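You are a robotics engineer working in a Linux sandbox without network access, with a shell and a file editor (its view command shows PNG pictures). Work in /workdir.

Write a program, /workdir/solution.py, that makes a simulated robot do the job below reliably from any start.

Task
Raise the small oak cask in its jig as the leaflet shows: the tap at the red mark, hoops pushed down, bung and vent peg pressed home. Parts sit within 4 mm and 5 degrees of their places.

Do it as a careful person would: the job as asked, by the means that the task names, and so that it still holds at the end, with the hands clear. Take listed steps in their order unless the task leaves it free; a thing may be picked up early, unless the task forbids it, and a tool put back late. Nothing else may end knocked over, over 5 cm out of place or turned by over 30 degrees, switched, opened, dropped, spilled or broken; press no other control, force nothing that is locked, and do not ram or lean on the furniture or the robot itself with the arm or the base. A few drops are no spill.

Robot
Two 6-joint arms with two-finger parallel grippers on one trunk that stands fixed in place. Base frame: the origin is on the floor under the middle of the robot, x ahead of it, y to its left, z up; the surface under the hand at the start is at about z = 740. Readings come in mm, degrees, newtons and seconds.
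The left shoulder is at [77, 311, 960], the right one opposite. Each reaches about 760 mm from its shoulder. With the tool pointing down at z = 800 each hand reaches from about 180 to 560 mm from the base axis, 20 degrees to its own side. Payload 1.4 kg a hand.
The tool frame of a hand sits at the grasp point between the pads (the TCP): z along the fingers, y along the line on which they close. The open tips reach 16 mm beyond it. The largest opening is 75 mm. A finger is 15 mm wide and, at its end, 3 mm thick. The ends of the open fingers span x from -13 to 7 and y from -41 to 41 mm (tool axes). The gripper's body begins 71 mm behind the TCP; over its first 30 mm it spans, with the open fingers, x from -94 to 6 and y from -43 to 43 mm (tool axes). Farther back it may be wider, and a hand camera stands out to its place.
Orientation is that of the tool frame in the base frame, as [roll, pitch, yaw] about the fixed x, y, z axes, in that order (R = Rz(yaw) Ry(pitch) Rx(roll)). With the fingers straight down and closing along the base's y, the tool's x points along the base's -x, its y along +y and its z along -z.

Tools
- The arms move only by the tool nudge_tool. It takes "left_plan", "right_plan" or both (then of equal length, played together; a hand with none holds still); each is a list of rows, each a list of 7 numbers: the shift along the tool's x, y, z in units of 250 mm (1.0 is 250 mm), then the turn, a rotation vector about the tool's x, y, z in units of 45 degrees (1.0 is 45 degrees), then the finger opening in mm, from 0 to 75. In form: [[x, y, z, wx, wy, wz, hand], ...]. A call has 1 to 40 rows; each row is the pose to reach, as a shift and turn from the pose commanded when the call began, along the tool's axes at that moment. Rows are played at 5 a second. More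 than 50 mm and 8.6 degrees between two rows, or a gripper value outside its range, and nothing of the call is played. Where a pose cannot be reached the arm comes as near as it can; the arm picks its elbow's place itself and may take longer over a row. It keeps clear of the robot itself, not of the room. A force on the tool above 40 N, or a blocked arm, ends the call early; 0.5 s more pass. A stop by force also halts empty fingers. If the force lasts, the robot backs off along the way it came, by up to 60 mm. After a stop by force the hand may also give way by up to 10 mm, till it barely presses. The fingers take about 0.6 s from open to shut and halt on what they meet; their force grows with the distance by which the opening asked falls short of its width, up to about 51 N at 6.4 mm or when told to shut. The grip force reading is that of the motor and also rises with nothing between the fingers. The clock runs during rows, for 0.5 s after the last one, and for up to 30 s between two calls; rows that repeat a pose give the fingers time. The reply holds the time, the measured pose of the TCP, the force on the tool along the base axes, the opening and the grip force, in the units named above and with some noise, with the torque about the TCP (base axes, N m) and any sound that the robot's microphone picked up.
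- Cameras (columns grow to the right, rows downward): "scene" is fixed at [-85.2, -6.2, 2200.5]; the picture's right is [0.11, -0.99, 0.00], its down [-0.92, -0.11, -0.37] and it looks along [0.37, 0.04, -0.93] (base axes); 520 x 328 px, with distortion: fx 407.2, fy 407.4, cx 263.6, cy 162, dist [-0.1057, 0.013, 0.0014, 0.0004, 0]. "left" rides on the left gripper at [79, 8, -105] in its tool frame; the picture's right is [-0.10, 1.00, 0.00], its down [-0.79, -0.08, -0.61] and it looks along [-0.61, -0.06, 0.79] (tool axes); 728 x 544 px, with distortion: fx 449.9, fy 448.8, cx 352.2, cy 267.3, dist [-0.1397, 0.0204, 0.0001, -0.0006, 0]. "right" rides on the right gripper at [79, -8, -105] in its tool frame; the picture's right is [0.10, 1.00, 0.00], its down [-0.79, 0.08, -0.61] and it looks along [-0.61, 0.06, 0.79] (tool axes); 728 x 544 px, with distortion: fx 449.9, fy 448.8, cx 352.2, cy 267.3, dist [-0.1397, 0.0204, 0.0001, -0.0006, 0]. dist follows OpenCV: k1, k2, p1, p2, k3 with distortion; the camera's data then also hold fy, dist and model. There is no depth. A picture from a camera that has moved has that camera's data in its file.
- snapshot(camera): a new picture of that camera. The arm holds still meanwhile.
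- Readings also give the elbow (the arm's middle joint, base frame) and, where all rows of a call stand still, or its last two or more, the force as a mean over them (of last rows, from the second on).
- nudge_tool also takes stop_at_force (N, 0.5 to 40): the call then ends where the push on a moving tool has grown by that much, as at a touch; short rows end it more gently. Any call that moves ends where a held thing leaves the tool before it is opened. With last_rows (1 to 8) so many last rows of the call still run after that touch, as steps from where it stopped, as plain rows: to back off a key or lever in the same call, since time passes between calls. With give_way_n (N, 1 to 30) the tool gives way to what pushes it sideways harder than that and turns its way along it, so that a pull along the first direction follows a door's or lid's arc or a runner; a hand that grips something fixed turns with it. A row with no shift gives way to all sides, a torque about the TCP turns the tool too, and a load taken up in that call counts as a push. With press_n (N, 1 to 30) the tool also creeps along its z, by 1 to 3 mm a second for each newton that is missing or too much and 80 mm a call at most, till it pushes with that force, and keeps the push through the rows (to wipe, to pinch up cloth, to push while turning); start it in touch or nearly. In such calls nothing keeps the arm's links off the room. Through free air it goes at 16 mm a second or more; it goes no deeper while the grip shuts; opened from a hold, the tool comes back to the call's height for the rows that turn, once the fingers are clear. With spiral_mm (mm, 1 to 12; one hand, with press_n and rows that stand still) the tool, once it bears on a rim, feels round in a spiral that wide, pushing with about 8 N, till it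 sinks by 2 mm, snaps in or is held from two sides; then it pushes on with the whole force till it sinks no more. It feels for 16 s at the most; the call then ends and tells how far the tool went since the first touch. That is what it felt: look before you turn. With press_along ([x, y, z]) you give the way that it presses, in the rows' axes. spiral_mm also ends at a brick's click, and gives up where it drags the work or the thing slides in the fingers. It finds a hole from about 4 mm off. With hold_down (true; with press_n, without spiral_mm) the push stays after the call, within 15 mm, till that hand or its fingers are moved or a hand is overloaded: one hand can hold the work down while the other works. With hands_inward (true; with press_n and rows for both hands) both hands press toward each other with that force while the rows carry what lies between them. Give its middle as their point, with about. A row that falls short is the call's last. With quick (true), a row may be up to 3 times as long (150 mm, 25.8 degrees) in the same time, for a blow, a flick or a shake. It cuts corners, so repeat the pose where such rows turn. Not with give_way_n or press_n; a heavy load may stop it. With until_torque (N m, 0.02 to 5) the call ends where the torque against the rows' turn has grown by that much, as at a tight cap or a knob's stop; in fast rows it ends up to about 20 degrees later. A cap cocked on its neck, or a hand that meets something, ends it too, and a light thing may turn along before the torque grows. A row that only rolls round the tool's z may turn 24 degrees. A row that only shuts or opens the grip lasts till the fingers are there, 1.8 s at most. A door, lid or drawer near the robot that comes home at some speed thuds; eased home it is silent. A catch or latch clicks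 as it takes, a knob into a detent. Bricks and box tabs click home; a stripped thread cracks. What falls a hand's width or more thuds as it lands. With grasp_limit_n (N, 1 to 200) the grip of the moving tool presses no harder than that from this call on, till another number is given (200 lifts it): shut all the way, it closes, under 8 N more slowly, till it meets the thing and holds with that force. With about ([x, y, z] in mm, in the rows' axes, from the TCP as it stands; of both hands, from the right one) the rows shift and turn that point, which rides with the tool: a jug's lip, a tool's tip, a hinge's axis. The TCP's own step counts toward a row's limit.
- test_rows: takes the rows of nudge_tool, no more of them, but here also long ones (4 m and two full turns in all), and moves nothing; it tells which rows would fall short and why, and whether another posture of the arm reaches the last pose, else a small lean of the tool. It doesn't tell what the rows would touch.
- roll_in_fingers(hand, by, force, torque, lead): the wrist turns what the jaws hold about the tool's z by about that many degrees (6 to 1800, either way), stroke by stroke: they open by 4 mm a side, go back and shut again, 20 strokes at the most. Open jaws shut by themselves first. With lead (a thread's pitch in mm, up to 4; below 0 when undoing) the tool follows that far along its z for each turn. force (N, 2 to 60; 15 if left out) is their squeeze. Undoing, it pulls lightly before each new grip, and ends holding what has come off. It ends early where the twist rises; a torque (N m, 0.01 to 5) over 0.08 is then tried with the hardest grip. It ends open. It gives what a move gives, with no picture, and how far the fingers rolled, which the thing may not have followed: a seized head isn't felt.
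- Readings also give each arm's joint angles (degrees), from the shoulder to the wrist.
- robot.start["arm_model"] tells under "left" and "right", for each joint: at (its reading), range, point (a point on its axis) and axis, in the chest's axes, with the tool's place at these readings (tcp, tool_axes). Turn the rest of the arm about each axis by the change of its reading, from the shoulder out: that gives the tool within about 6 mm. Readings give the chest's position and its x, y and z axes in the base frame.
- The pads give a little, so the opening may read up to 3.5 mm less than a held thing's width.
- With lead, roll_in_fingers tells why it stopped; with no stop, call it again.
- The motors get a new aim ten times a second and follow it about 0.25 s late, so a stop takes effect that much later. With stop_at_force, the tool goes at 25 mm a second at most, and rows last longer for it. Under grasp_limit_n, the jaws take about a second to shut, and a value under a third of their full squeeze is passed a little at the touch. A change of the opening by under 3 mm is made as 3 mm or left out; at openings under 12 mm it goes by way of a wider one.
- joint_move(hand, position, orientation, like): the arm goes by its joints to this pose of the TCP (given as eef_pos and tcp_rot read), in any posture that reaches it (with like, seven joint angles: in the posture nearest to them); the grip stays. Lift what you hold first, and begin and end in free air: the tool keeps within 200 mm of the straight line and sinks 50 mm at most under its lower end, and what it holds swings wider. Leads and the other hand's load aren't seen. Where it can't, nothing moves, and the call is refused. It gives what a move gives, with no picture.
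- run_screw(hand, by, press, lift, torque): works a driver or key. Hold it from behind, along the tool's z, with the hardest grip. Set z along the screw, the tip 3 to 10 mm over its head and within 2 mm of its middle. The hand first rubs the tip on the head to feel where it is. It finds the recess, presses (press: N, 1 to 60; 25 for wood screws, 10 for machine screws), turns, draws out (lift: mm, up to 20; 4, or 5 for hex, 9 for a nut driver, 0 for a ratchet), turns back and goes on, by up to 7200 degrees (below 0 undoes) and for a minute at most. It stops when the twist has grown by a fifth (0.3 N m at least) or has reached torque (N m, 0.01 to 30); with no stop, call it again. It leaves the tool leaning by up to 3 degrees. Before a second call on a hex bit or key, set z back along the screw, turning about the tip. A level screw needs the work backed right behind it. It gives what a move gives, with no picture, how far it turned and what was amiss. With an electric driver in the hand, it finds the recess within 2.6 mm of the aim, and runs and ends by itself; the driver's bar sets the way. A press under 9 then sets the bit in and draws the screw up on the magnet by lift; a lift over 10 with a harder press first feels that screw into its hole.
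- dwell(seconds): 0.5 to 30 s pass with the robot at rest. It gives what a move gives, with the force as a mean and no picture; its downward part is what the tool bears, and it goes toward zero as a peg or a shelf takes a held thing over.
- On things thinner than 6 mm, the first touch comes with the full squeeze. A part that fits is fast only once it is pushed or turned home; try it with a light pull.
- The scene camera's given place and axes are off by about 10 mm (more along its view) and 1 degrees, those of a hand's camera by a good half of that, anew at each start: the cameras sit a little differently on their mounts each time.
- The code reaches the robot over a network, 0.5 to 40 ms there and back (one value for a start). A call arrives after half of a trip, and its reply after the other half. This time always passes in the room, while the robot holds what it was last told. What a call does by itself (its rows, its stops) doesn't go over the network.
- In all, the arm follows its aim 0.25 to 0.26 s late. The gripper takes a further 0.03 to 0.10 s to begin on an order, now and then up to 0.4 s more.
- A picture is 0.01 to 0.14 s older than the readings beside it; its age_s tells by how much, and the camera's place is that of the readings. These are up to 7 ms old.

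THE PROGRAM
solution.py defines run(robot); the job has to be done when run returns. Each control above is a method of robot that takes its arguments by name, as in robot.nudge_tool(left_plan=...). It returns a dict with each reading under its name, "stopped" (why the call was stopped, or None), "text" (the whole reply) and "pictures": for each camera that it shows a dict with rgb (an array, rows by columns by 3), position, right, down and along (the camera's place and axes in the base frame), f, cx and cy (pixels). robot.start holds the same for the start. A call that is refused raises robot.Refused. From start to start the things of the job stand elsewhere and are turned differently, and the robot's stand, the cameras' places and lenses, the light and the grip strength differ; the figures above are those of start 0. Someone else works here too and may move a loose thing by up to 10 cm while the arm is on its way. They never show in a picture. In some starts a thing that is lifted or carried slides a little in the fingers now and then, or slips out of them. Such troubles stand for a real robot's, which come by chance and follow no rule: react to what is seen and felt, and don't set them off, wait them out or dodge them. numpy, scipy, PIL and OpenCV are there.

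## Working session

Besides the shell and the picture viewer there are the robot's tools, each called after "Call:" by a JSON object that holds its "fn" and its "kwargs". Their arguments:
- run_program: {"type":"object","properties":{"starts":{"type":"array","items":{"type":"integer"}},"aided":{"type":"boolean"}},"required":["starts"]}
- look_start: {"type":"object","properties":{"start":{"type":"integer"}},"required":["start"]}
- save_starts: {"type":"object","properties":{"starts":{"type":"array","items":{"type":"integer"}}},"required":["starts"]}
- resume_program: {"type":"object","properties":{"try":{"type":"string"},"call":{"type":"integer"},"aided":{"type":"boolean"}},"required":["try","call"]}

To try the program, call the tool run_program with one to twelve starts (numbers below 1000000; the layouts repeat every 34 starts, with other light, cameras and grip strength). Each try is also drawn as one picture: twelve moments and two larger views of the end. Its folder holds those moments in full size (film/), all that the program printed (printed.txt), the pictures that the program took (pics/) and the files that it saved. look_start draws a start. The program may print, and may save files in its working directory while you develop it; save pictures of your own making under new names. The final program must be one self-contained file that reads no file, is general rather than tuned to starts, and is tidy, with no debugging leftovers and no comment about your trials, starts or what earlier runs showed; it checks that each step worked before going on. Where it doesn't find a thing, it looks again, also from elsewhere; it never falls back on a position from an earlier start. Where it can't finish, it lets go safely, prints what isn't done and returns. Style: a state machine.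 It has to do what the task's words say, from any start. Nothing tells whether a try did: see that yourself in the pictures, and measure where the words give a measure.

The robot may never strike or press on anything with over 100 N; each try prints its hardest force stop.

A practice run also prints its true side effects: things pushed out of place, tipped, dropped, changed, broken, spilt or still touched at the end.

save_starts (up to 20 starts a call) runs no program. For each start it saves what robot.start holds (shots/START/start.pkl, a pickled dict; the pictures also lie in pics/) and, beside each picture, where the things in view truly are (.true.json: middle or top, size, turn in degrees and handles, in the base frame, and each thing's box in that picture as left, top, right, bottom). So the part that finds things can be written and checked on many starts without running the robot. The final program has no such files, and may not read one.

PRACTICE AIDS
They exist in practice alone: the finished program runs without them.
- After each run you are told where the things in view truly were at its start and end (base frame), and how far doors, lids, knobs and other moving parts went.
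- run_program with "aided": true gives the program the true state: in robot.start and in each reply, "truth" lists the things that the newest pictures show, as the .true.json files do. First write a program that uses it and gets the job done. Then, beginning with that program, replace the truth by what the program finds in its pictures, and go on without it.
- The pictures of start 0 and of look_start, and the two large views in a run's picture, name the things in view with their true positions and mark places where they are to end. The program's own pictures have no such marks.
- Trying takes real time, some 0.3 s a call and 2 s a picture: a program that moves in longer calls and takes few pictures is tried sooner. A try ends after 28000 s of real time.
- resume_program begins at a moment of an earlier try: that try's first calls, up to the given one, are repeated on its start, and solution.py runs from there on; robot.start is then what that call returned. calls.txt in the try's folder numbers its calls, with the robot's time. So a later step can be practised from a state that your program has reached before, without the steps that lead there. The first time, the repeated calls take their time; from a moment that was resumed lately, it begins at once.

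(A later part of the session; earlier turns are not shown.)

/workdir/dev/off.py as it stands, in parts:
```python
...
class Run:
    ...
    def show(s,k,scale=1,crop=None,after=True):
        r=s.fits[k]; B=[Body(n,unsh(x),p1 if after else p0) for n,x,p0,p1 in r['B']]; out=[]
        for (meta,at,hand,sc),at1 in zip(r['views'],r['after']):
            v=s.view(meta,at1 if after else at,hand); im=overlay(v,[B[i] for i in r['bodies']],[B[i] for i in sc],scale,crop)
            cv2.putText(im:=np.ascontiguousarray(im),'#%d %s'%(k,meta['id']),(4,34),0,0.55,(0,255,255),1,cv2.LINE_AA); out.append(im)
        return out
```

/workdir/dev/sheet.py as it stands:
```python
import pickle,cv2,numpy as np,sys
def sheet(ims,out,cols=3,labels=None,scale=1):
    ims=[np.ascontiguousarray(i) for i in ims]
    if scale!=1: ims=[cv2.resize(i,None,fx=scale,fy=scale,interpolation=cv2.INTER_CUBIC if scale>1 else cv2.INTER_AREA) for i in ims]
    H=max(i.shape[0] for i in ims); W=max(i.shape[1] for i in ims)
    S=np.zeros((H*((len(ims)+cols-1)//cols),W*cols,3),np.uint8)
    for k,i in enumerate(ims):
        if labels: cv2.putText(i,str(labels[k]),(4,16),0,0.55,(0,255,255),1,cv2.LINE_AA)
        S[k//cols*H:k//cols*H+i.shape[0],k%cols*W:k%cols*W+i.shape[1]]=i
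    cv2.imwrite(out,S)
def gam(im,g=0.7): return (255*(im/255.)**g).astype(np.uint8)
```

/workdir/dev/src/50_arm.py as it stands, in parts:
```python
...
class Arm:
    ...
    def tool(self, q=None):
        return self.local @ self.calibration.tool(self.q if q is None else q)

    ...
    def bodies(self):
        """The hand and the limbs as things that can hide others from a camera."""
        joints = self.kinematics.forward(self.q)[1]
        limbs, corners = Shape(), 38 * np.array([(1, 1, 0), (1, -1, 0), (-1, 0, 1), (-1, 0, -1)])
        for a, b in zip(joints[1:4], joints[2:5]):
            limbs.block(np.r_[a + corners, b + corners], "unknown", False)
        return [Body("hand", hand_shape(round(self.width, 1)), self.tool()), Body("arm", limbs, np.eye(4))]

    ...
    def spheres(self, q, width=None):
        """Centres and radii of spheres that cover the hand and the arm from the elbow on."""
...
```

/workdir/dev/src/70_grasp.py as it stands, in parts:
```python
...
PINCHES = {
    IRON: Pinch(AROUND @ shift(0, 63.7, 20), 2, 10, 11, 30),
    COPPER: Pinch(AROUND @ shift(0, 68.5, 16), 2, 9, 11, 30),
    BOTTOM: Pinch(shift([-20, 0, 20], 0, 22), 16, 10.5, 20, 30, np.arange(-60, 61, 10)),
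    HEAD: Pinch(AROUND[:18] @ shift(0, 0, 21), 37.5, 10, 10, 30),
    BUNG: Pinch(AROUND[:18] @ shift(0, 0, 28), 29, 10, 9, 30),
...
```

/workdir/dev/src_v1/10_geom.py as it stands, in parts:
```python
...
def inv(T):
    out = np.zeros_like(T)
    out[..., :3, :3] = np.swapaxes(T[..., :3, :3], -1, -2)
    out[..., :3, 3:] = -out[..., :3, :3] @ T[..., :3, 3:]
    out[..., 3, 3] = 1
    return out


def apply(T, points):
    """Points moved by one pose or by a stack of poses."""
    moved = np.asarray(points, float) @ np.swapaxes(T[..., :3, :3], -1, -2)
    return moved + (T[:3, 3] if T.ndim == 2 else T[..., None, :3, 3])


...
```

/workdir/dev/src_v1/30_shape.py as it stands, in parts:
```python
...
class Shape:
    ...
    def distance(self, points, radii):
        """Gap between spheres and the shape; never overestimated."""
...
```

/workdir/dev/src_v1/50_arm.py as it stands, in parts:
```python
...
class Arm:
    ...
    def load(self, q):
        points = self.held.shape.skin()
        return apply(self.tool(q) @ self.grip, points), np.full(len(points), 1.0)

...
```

```bash
cd /workdir/dev; cat > f3.py <<'E'
from core import *
np.set_printoptions(precision=2,suppress=True,linewidth=200)
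L=sum([pickle.load(open(f'/workdir/runs/014_start{i}/fits.pkl','rb'))[1] for i in (0,)],[])
for j in range(6):
    rows=[(C[-1][j]-q0[j],c0[j]-q0[j],q1[j]-q0[j],C[-1][j]-q1[j],max(np.abs(C[:,j]-q0[j]))) for h,tag,q0,c0,C,q1,F,t in L if tag=='small']
    rows=np.array(sorted(rows)); print('joint',j,len(rows))
    print(' cmd-q0',rows[::4,0]); print(' dq    ',rows[::4,2]); print(' lag1  ',rows[::4,3])
print([ (tag,len(C)) for h,tag,q0,c0,C,q1,F,t in L[:12]]); print(L[4][4]-L[4][2])
E
python f3.py
```

```text
joint 0 132
 cmd-q0 [-1.56 -1.51 -1.46 -1.42 -1.3  -0.8  -0.61 -0.56 -0.53 -0.49 -0.44 -0.38 -0.34 -0.29 -0.17  0.15  0.2   0.23  0.26  0.28  0.32  0.33  0.36  0.46  0.49  0.52  0.72  0.77  0.8   0.87  1.34  1.42  1.44]
 dq     [-1.33 -1.08 -1.03 -1.36 -1.12 -0.51 -0.31 -0.16 -0.31 -0.32 -0.26 -0.22 -0.1  -0.3   0.01 -0.01  0.13  0.06  0.02  0.35  0.07  0.09  0.22  0.24  0.27  0.37  0.42  0.46  0.6   0.72  1.08  1.31  0.92]
 lag1   [-0.23 -0.43 -0.43 -0.07 -0.18 -0.29 -0.3  -0.4  -0.22 -0.17 -0.18 -0.16 -0.24  0.01 -0.18  0.15  0.08  0.17  0.24 -0.07  0.25  0.24  0.15  0.21  0.22  0.15  0.3   0.31  0.2   0.15  0.26  0.1   0.52]
joint 1 132
 cmd-q0 [-2.42 -2.33 -2.29 -2.04 -1.89 -1.6  -1.57 -1.43 -1.41 -1.34 -1.31 -1.29 -1.18 -1.13 -1.1  -0.96 -0.82 -0.69  0.87  0.95  0.97  0.99  1.03  1.05  1.1   1.13  1.23  1.4   1.59  1.84  2.03  2.14  2.26]
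 dq     [-1.31 -1.49 -1.19 -0.54 -0.36 -0.51 -0.22 -0.36 -0.55 -0.28 -0.19 -0.3  -0.28 -0.13 -0.08 -0.16  0.09 -0.1  -0.08  0.19 -0.09  0.16  0.17  0.27  0.14 -0.04  0.82  0.21  0.85  0.75  1.11  0.53  1.53]
 lag1   [-1.11 -0.83 -1.1  -1.5  -1.53 -1.08 -1.35 -1.07 -0.87 -1.06 -1.12 -0.99 -0.89 -0.99 -1.02 -0.81 -0.91 -0.59  0.94  0.76  1.06  0.84  0.86  0.79  0.96  1.18  0.4   1.18  0.74  1.09  0.93  1.61  0.73]
joint 2 132
 cmd-q0 [-2.07 -1.86 -1.69 -1.37 -1.23 -1.19 -1.12 -1.04 -1.   -0.99 -0.93 -0.76 -0.72 -0.67 -0.61 -0.58 -0.48 -0.24  0.06  0.16  0.23  0.38  0.41  0.47  0.5   0.52  0.54  0.62  0.66  0.72  0.84  1.02  1.57]
 dq     [-1.11 -1.35 -1.31 -1.12 -0.05 -0.58 -0.45 -0.22 -0.66 -0.3  -0.04 -0.32 -0.25 -0.04 -0.11 -0.44 -0.08  0.29 -0.08  0.04  0.04  0.41  0.64  0.17  0.37 -0.01  0.52  0.64  0.31  0.5   0.7   1.19  1.53]
 lag1   [-0.96 -0.51 -0.37 -0.25 -1.17 -0.61 -0.67 -0.82 -0.34 -0.68 -0.89 -0.43 -0.46 -0.63 -0.49 -0.14 -0.4  -0.52  0.14  0.11  0.19 -0.03 -0.24  0.3   0.13  0.53  0.02 -0.02  0.35  0.22  0.14 -0.17  0.04]
joint 3 132
 cmd-q0 [-1.69 -1.45 -1.18 -1.01 -0.94 -0.88 -0.83 -0.77 -0.72 -0.63 -0.61 -0.58 -0.52 -0.49 -0.45 -0.41 -0.37 -0.21  0.05  0.44  0.49  0.52  0.58  0.62  0.68  0.77  0.86  0.91  0.96  1.11  1.29  1.64  1.73]
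 dq     [-0.96 -0.82 -0.79 -0.89 -0.39 -0.74 -0.26 -1.   -0.28 -0.09 -0.45 -0.36 -0.53  0.18 -0.67 -0.39 -0.08 -0.15 -0.07 -0.04  0.35  0.08  0.02  0.23  0.16  0.21  0.74  0.32  0.65  0.03  0.83  1.58  1.71]
 lag1   [-0.73 -0.63 -0.39 -0.11 -0.55 -0.14 -0.57  0.23 -0.44 -0.54 -0.16 -0.22  0.   -0.67  0.22 -0.02 -0.29 -0.05  0.12  0.48  0.14  0.44  0.56  0.39  0.52  0.57  0.13  0.59  0.31  1.09  0.46  0.05  0.02]
joint 4 132
 cmd-q0 [-1.75 -1.68 -1.59 -1.14 -1.07 -1.   -0.85 -0.74 -0.71 -0.68 -0.62 -0.6  -0.58 -0.57 -0.49 -0.36 -0.24  0.17  0.23  0.32  0.39  0.42  0.46  0.5   0.55  0.67  0.7   0.8   0.87  0.93  1.49  1.52  1.58]
 dq     [-1.02 -1.2  -1.   -0.34 -0.51 -0.38 -0.47 -0.44 -0.4  -0.34 -0.24 -0.04 -0.01 -0.18  0.03 -0.08  0.12 -0.11 -0.12  0.08  0.14  0.22  0.29 -0.01  0.13  0.04  0.59  0.61  0.63  0.47  1.32  1.11  1.12]
 lag1   [-0.73 -0.47 -0.58 -0.8  -0.56 -0.62 -0.38 -0.3  -0.3  -0.34 -0.39 -0.56 -0.58 -0.39 -0.52 -0.28 -0.36  0.27  0.35  0.24  0.25  0.2   0.17  0.51  0.41  0.62  0.11  0.18  0.25  0.46  0.17  0.41  0.46]
joint 5 132
 cmd-q0 [-1.68 -1.64 -1.46 -1.09 -1.02 -0.99 -0.93 -0.75 -0.69 -0.62 -0.57 -0.55 -0.47 -0.43 -0.25 -0.08  0.08  0.18  0.24  0.28  0.28  0.33  0.35  0.39  0.43  0.46  0.52  0.63  0.82  0.9   0.94  1.43  1.48]
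 dq     [-1.19 -1.27 -1.26 -0.65 -0.74 -0.49 -0.2  -0.41 -0.14 -0.27 -0.08 -0.04 -0.14 -0.06 -0.01 -0.03  0.08  0.11 -0.04  0.19  0.1   0.05  0.25  0.42  0.23  0.3   0.1   0.22  0.81  0.44  0.83  1.22  0.98]
 lag1   [-0.5  -0.37 -0.2  -0.44 -0.28 -0.5  -0.73 -0.34 -0.56 -0.35 -0.49 -0.5  -0.33 -0.37 -0.23 -0.05  0.    0.07  0.28  0.08  0.18  0.27  0.11 -0.03  0.2   0.16  0.42  0.41  0.01  0.46  0.11  0.2   0.51]
[('x', 29), ('x', 20), ('travel', 28), ('small', 2), ('wait', 5), ('small', 2), ('small', 2), ('small', 2), ('small', 2), ('wait', 5), ('small', 2), ('small', 2)]
[[-0.06  0.88 -0.66 -0.48 -0.3   0.51]
 [-0.06  0.88 -0.66 -0.48 -0.3   0.51]
 [-0.06  0.88 -0.66 -0.48 -0.3   0.51]
 [-0.06  0.88 -0.66 -0.48 -0.3   0.51]
 [-0.06  0.88 -0.66 -0.48 -0.3   0.51]]
```

```bash
cd /workdir/dev; ls ../runs/019_start14/film; cat > t13.py <<'E'
from off import *
import off
r=Run('019_start14')
import io
def load(run,n):
    G={k:v for k,v in vars(sys.modules['core']).items()}
    class U(pickle.Unpickler):
        def persistent_load(s,k): return SimpleNamespace(start=None) if k=='ROBOT' else (list(PINCHES.values())[int(k[3:])] if k.startswith('PIN') else G[k])
        def find_class(s,m,n): return G[n] if m=='<run_path>' else super().find_class(m,n)
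    return U(io.BytesIO(pickle.load(open(f'/workdir/runs/{run}/ckpt_{n:04d}.pkl','rb'))[2])).load()
cell=load('019_start14',165); arm=cell.arms['left']
q=[e[2] for e in r.log if e[0]=='sag' and e[4]=='bottom'][3]
p,rad=arm.spheres(q,16)
for b in cell.bodies.values():
    d=b.shape.distance(apply(inv(b.pose),p),rad)
    if d.min()<25: k=d.argmin(); print(b.name,d.min().round(1),k,len(rad),apply(inv(arm.tool(q)),p[k]),rad[k], apply(inv(arm.tool(q)),apply(b.pose,[58,0,150])))
print(arm.kinematics.wrist,arm.kinematics.links)
E
python t13.py; cat core.py
```

```text
00_0s.png
01_24s.png
02_40s.png
03_75s.png
04_99s.png
05_125s.png
06_172s.png
07_208s.png
08_270s.png
09_334s.png
10_392s.png
11_476s.png
jig 25.0 1 129 [ 5.7 -9.3 15. ] 1.3 [-83.4   56.26 -24.87]
bottom 1.9 1 129 [ 5.7 -9.3 15. ] 1.3 [-69.21  -1.16 -89.41]
[ -44.03    0.03 -166.28] [263.94 252.21  73.97]
"""dev: load the source parts into this namespace"""
import glob as _g, os as _o, pickle, sys, time
for _f in sorted(_g.glob('/workdir/dev/src/*.py')):
    if not _o.path.basename(_f).startswith('99'): exec(compile(open(_f).read(),_f,'exec'))
np.set_printoptions(precision=2,suppress=True,linewidth=220)
sys.path.insert(0,'/workdir/dev')
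from sheet import sheet, gam
def overlay(view,bodies,scene,scale=1,crop=None,g=0.7,meas=True):
    im=gam(view.rgb[:,:,::-1],g); im=cv2.resize(im,None,fx=scale,fy=scale,interpolation=cv2.INTER_CUBIC); P=[]
    for b in bodies:
        e=expect(view,b,scene)
        if len(e.points)<2: continue
        measure(e,5); w=shares(e.offset,e.strength,1.2).sum(1); P.append(e.pixels)
        for p,ww,f in zip(e.pixels,w,e.firm):
            c=((0,255,0) if f else (255,200,0)) if ww>0.5 else ((255,0,255) if f else (0,0,255))
            cv2.circle(im,tuple((((p+0.5)*scale-0.5)*16).round().astype(int)),int(12*max(1,scale/2)),c,-1,cv2.LINE_AA,4)
    if crop and P:
        c=(np.concatenate(P).min(0)+np.concatenate(P).max(0))/2*scale
        x0=int(np.clip(c[0]-crop[0]/2,0,max(0,im.shape[1]-crop[0]))); y0=int(np.clip(c[1]-crop[1]/2,0,max(0,im.shape[0]-crop[1])))
        im=im[y0:y0+crop[1],x0:x0+crop[0]]
    return im
```

```bash
cd /workdir/dev; head -24 ../runs/019_start14/log.txt | cut -c1-120; python - <<'E'
import cv2
a=cv2.imread('/workdir/runs/019_start14/film/09_334s.png'); print(a.shape)
b=cv2.imread('/workdir/runs/019_start14/film/08_270s.png')
import numpy as np
cv2.imwrite('/workdir/pics/a.png',np.hstack([cv2.resize(x[30:260,100:360],None,fx=3,fy=3,interpolation=cv2.INTER_CUBIC) for x in (b,a)]))
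E
```

```text
[106 246s 23s] CKPT surveyed
[106 246s 23s] jig [488.4  84.  740.    0.    0.   -0.4]
[106 246s 23s] first rack [ 394.4 -159.9  739.4    1.2   -1.7  -75.9]
[106 246s 23s] first rack stave 0 [ 429.   -43.9  746.4    2.8   -0.5 -165.9]
[106 246s 23s] first rack stave 1 [ 441.6  -94.3  746.9    2.8   -0.5 -165.9]
[106 246s 23s] first rack stave 2 [ 454.3 -144.8  747.5    2.8   -0.5 -165.9]
[106 246s 23s] first rack stave 3 [ 466.9 -195.2  748.     2.8   -0.5 -165.9]
[106 246s 23s] first rack stave 4 [ 479.6 -245.7  748.6    2.8   -0.5 -165.9]
[106 246s 23s] second rack [ 395.5 -159.7  738.9    0.4   -1.   -76. ]
[106 246s 23s] second rack stave 0 [ 430.3  -43.7  744.9    1.4   -0.6 -166. ]
[106 246s 23s] second rack stave 1 [ 443.   -94.1  745.4    1.4   -0.6 -166. ]
[106 246s 23s] second rack stave 2 [ 455.6 -144.6  745.8    1.4   -0.6 -166. ]
[106 246s 23s] second rack stave 3 [ 468.2 -195.   746.3    1.4   -0.6 -166. ]
[106 246s 23s] second rack stave 4 [ 480.8 -245.5  746.8    1.4   -0.6 -166. ]
[106 246s 23s] first iron hoop [634.6 279.4 740.    0.   -0.2   0. ]
[106 246s 23s] second iron hoop [691.5 444.6 740.    0.3  -0.2   0. ]
[106 246s 23s] copper hoop [ 578.5 -278.1  739.6   -0.4   -0.4    0. ]
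[106 246s 23s] bottom [649.   67.9 739.5  -0.4  -0.1  88.4]
[106 246s 23s] head [596.2 -73.1 740.   -0.2  -0.8   0. ]
[106 246s 23s] tray [ 375.3 -430.2  740.3    0.1    0.1   -0.1]
[106 246s 23s] bung [ 349.8 -430.2  747.4    0.1    0.1   -0.1]
[106 246s 23s] peg [ 399.3 -430.3  747.3    0.1    0.1   -0.1]
[109 254s 24s]  fit#62 observe ['109_left'] first iron hoop 0.95/0.88/92 [-0.5 -0.2  1.2  0.1 -0.1  0. ]
[112 258s 24s]  fit#63 observe ['112_left'] first iron hoop 0.95/0.85/90 [0.  0.7 0.3 0.  0.  0.2]
(400, 640, 3)
```

View /workdir/pics/a.png

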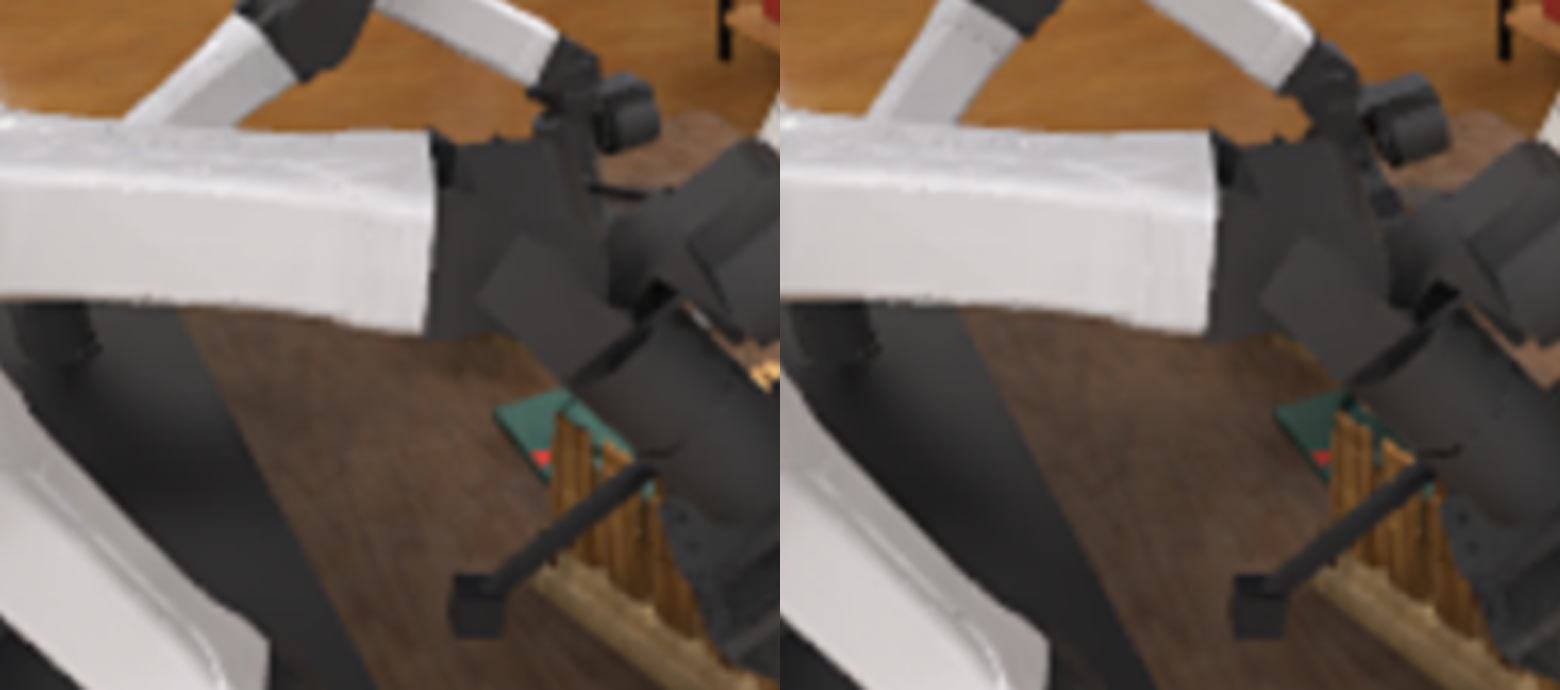

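```bash
cd /workdir/dev; tail -5 ../runs/019_start0/calls.txt; tail -5 ../runs/019_start9/calls.txt; tail -5 ../runs/019_start14/calls.txt; python - <<'E'
from off import *
ims=[Run('019_start0').show(56)[0][:480],Run('019_start9').show(57)[0][:480]]
for n in ('019_start0','019_start9'):
    im=cv2.imread(f'/workdir/runs/{n}/film.png'); ims.append(cv2.resize(im[600:1000,640:1280],(728,480)))
sheet(ims,'/workdir/pics/a.png',2,None,1)
E
```

```text
96 221.0 s dwell
97 221.1 s snapshot
98 224.5 s nudge_tool
99 227.2 s nudge_tool
100 234.9 s nudge_tool
95 226.7 s dwell
96 226.8 s snapshot
97 230.0 s nudge_tool
98 232.5 s nudge_tool
99 235.7 s nudge_tool
209 463.5 s dwell
210 463.5 s snapshot
211 467.4 s nudge_tool
212 474.3 s nudge_tool
213 476.4 s nudge_tool
```

View /workdir/pics/a.png

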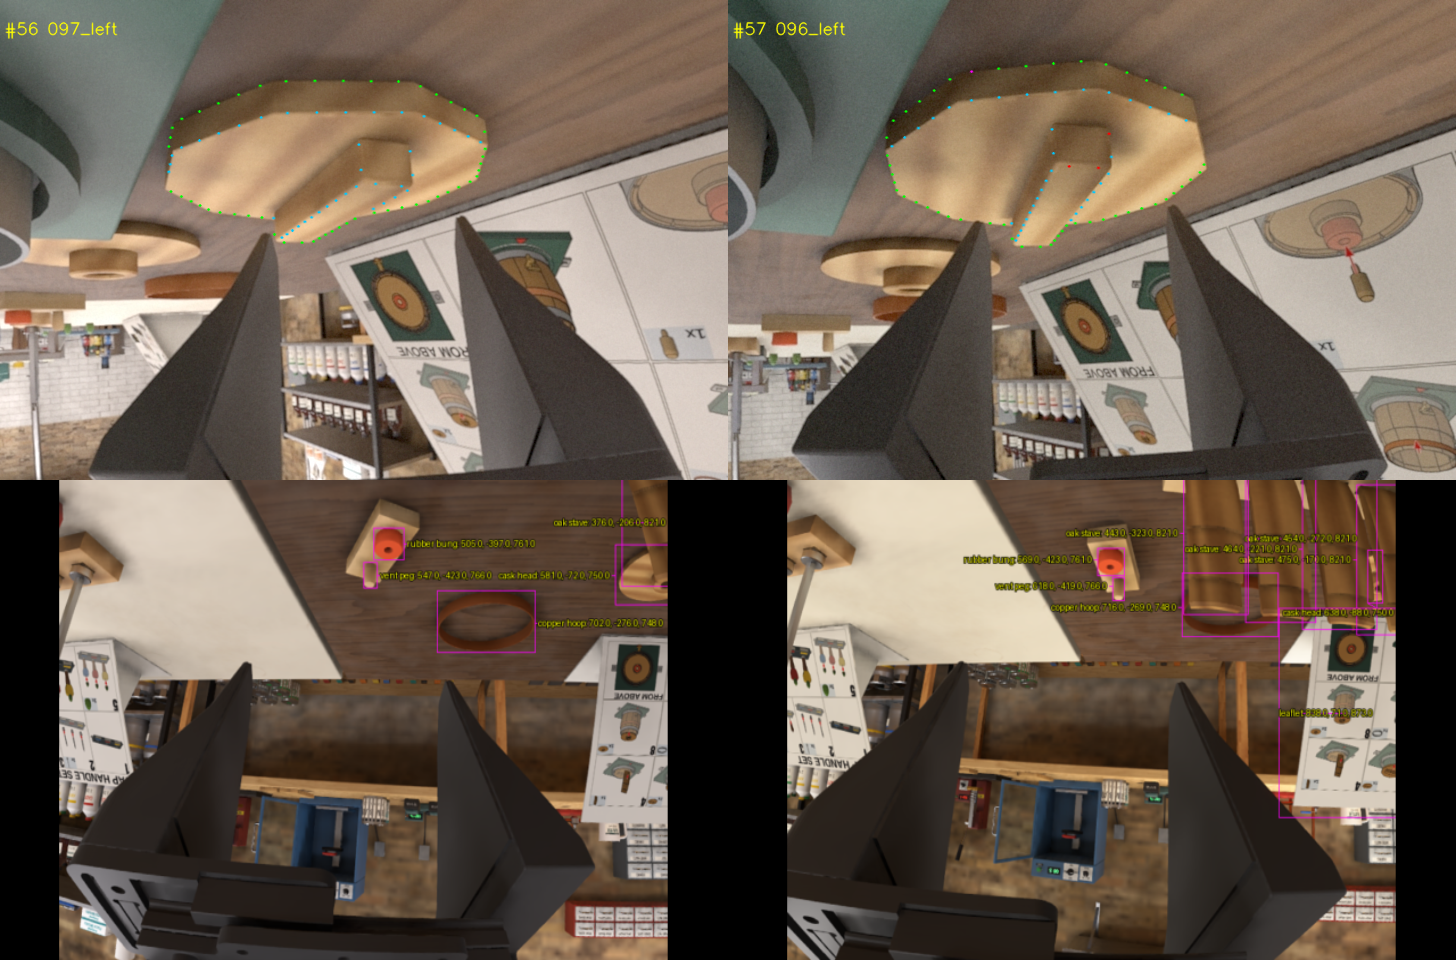

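```bash
cd /workdir; cat > solution.py <<'E'
def run(robot):
    f=open('log.txt','w')
    def show(r): print(r['clock'],r['left_eef_pos'],r['left_tcp_rot'],r['left_wrist_force'],r['left_moment'],r['left_width'],r['left_grasp_force'],r.get('stopped'),file=f,flush=True)
    show(robot.start)
    robot.snapshot(camera='left')
    for w in (44,36,30,24,19,14,0):
        show(robot.nudge_tool(left_plan=[[0,0,0,0,0,0,w]]*2))
        robot.snapshot(camera='left')
E
```

```text
(no output)
```

Call:
{"fn": "resume_program", "kwargs": {"try": "019_start9", "call": 98}}

```text
start 9: the program ran to its end; ended at 241 s after 15 calls; force stops 0; side effects: cask bottom is still touched; picture: runs/020_start9/film.png
truly, at the start (base frame, mm): tap stave middle [472.0, -117.0, 821.0], turned -102.0 degrees; oak stave middle [475.0, -170.0, 821.0], turned -102.0 degrees; oak stave middle [464.0, -221.0, 821.0], turned -102.0 degrees; oak stave middle [454.0, -272.0, 821.0], turned -102.0 degrees; oak stave middle [443.0, -323.0, 821.0], turned -102.0 degrees; oak stave middle [438.0, 466.0, 821.0], turned -95.0 degrees; oak stave middle [433.0, 414.0, 821.0], turned -95.0 degrees; oak stave middle [430.0, 362.0, 821.0], turned -95.0 degrees; oak stave middle [425.0, 310.0, 821.0], turned -95.0 degrees; oak stave middle [420.0, 259.0, 821.0], turned -95.0 degrees; iron hoop middle [616.0, 297.0, 750.0], turned -118.0 degrees; iron hoop middle [633.0, 496.0, 750.0], turned -56.0 degrees; copper hoop middle [716.0, -269.0, 748.0], turned -99.0 degrees; cask bottom middle [640.0, 76.0, 751.0], turned -71.0 degrees; cask head middle [638.0, -88.0, 750.0], turned -77.0 degrees; rubber bung middle [569.0, -423.0, 761.0], turned -86.0 degrees
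truly, at the end (base frame, mm): tap stave middle [472.0, -117.0, 821.0], turned -102.0 degrees; oak stave middle [475.0, -170.0, 821.0], turned -102.0 degrees; oak stave middle [464.0, -221.0, 821.0], turned -102.0 degrees; oak stave middle [454.0, -272.0, 821.0], turned -102.0 degrees; oak stave middle [443.0, -323.0, 821.0], turned -102.0 degrees; oak stave middle [438.0, 466.0, 821.0], turned -95.0 degrees; oak stave middle [433.0, 414.0, 821.0], turned -95.0 degrees; oak stave middle [430.0, 362.0, 821.0], turned -95.0 degrees; iron hoop middle [490.0, 90.0, 765.0], turned -152.0 degrees; iron hoop middle [633.0, 496.0, 750.0], turned -56.0 degrees; copper hoop middle [716.0, -269.0, 748.0], turned -99.0 degrees; cask bottom middle [651.0, 77.0, 752.0], turned -51.0 degrees; cask head middle [638.0, -88.0, 750.0], turned -77.0 degrees; rubber bung middle [569.0, -423.0, 761.0], turned -86.0 degrees; vent peg middle [618.0, -419.0, 766.0], turned -86.0 degrees; leaflet middle [838.0, 71.0, 873.0], turned -90.0 degrees
```

```bash
cd /workdir/dev; cat ../runs/020*/log.txt; python - <<'E'
from core import *
import glob
F=sorted(glob.glob('/workdir/runs/020_start9/pics/*_left.png'))[-8:]
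sheet([cv2.imread(f)[40:340,120:560] for f in F],'/workdir/pics/a.png',4,None,0.85)
E
```

```text
232.5 [630.2, 99.1, 778.7] [-176.9, 43.9, 131.5] [-1.3, -0.5, 0.1] [-0.01, -0.07, 0.0] 56.1 0.1 None
233.7 [631.3, 99.1, 780.9] [-177.0, 44.0, 131.5] [-0.7, 0.1, -0.4] [0.02, -0.01, 0.02] 44.1 0.1 None
234.9 [631.4, 99.1, 781.0] [-177.0, 44.0, 131.5] [0.4, -0.1, -1.5] [-0.02, 0.01, 0.03] 36.0 0.0 None
235.9 [631.4, 99.1, 781.0] [-177.0, 44.0, 131.5] [0.3, 1.1, 0.1] [-0.04, 0.0, -0.01] 30.0 0.0 None
237.1 [631.3, 99.0, 781.1] [-176.9, 44.0, 131.5] [0.2, -0.6, -0.1] [0.02, 0.01, 0.03] 24.0 0.1 None
238.1 [631.9, 98.3, 781.6] [-176.9, 44.2, 131.4] [-1.1, -0.1, 0.1] [-0.01, 0.02, 0.0] 19.2 1.3 None
239.8 [633.8, 97.5, 785.1] [-177.2, 44.9, 131.0] [-0.3, -0.2, -0.4] [-0.04, -0.05, 0.0] 15.3 12.3 None
240.9 [633.8, 97.4, 785.1] [-177.4, 44.9, 130.8] [0.9, 0.1, 0.5] [-0.03, -0.03, -0.03] 14.7 58.7 None
```

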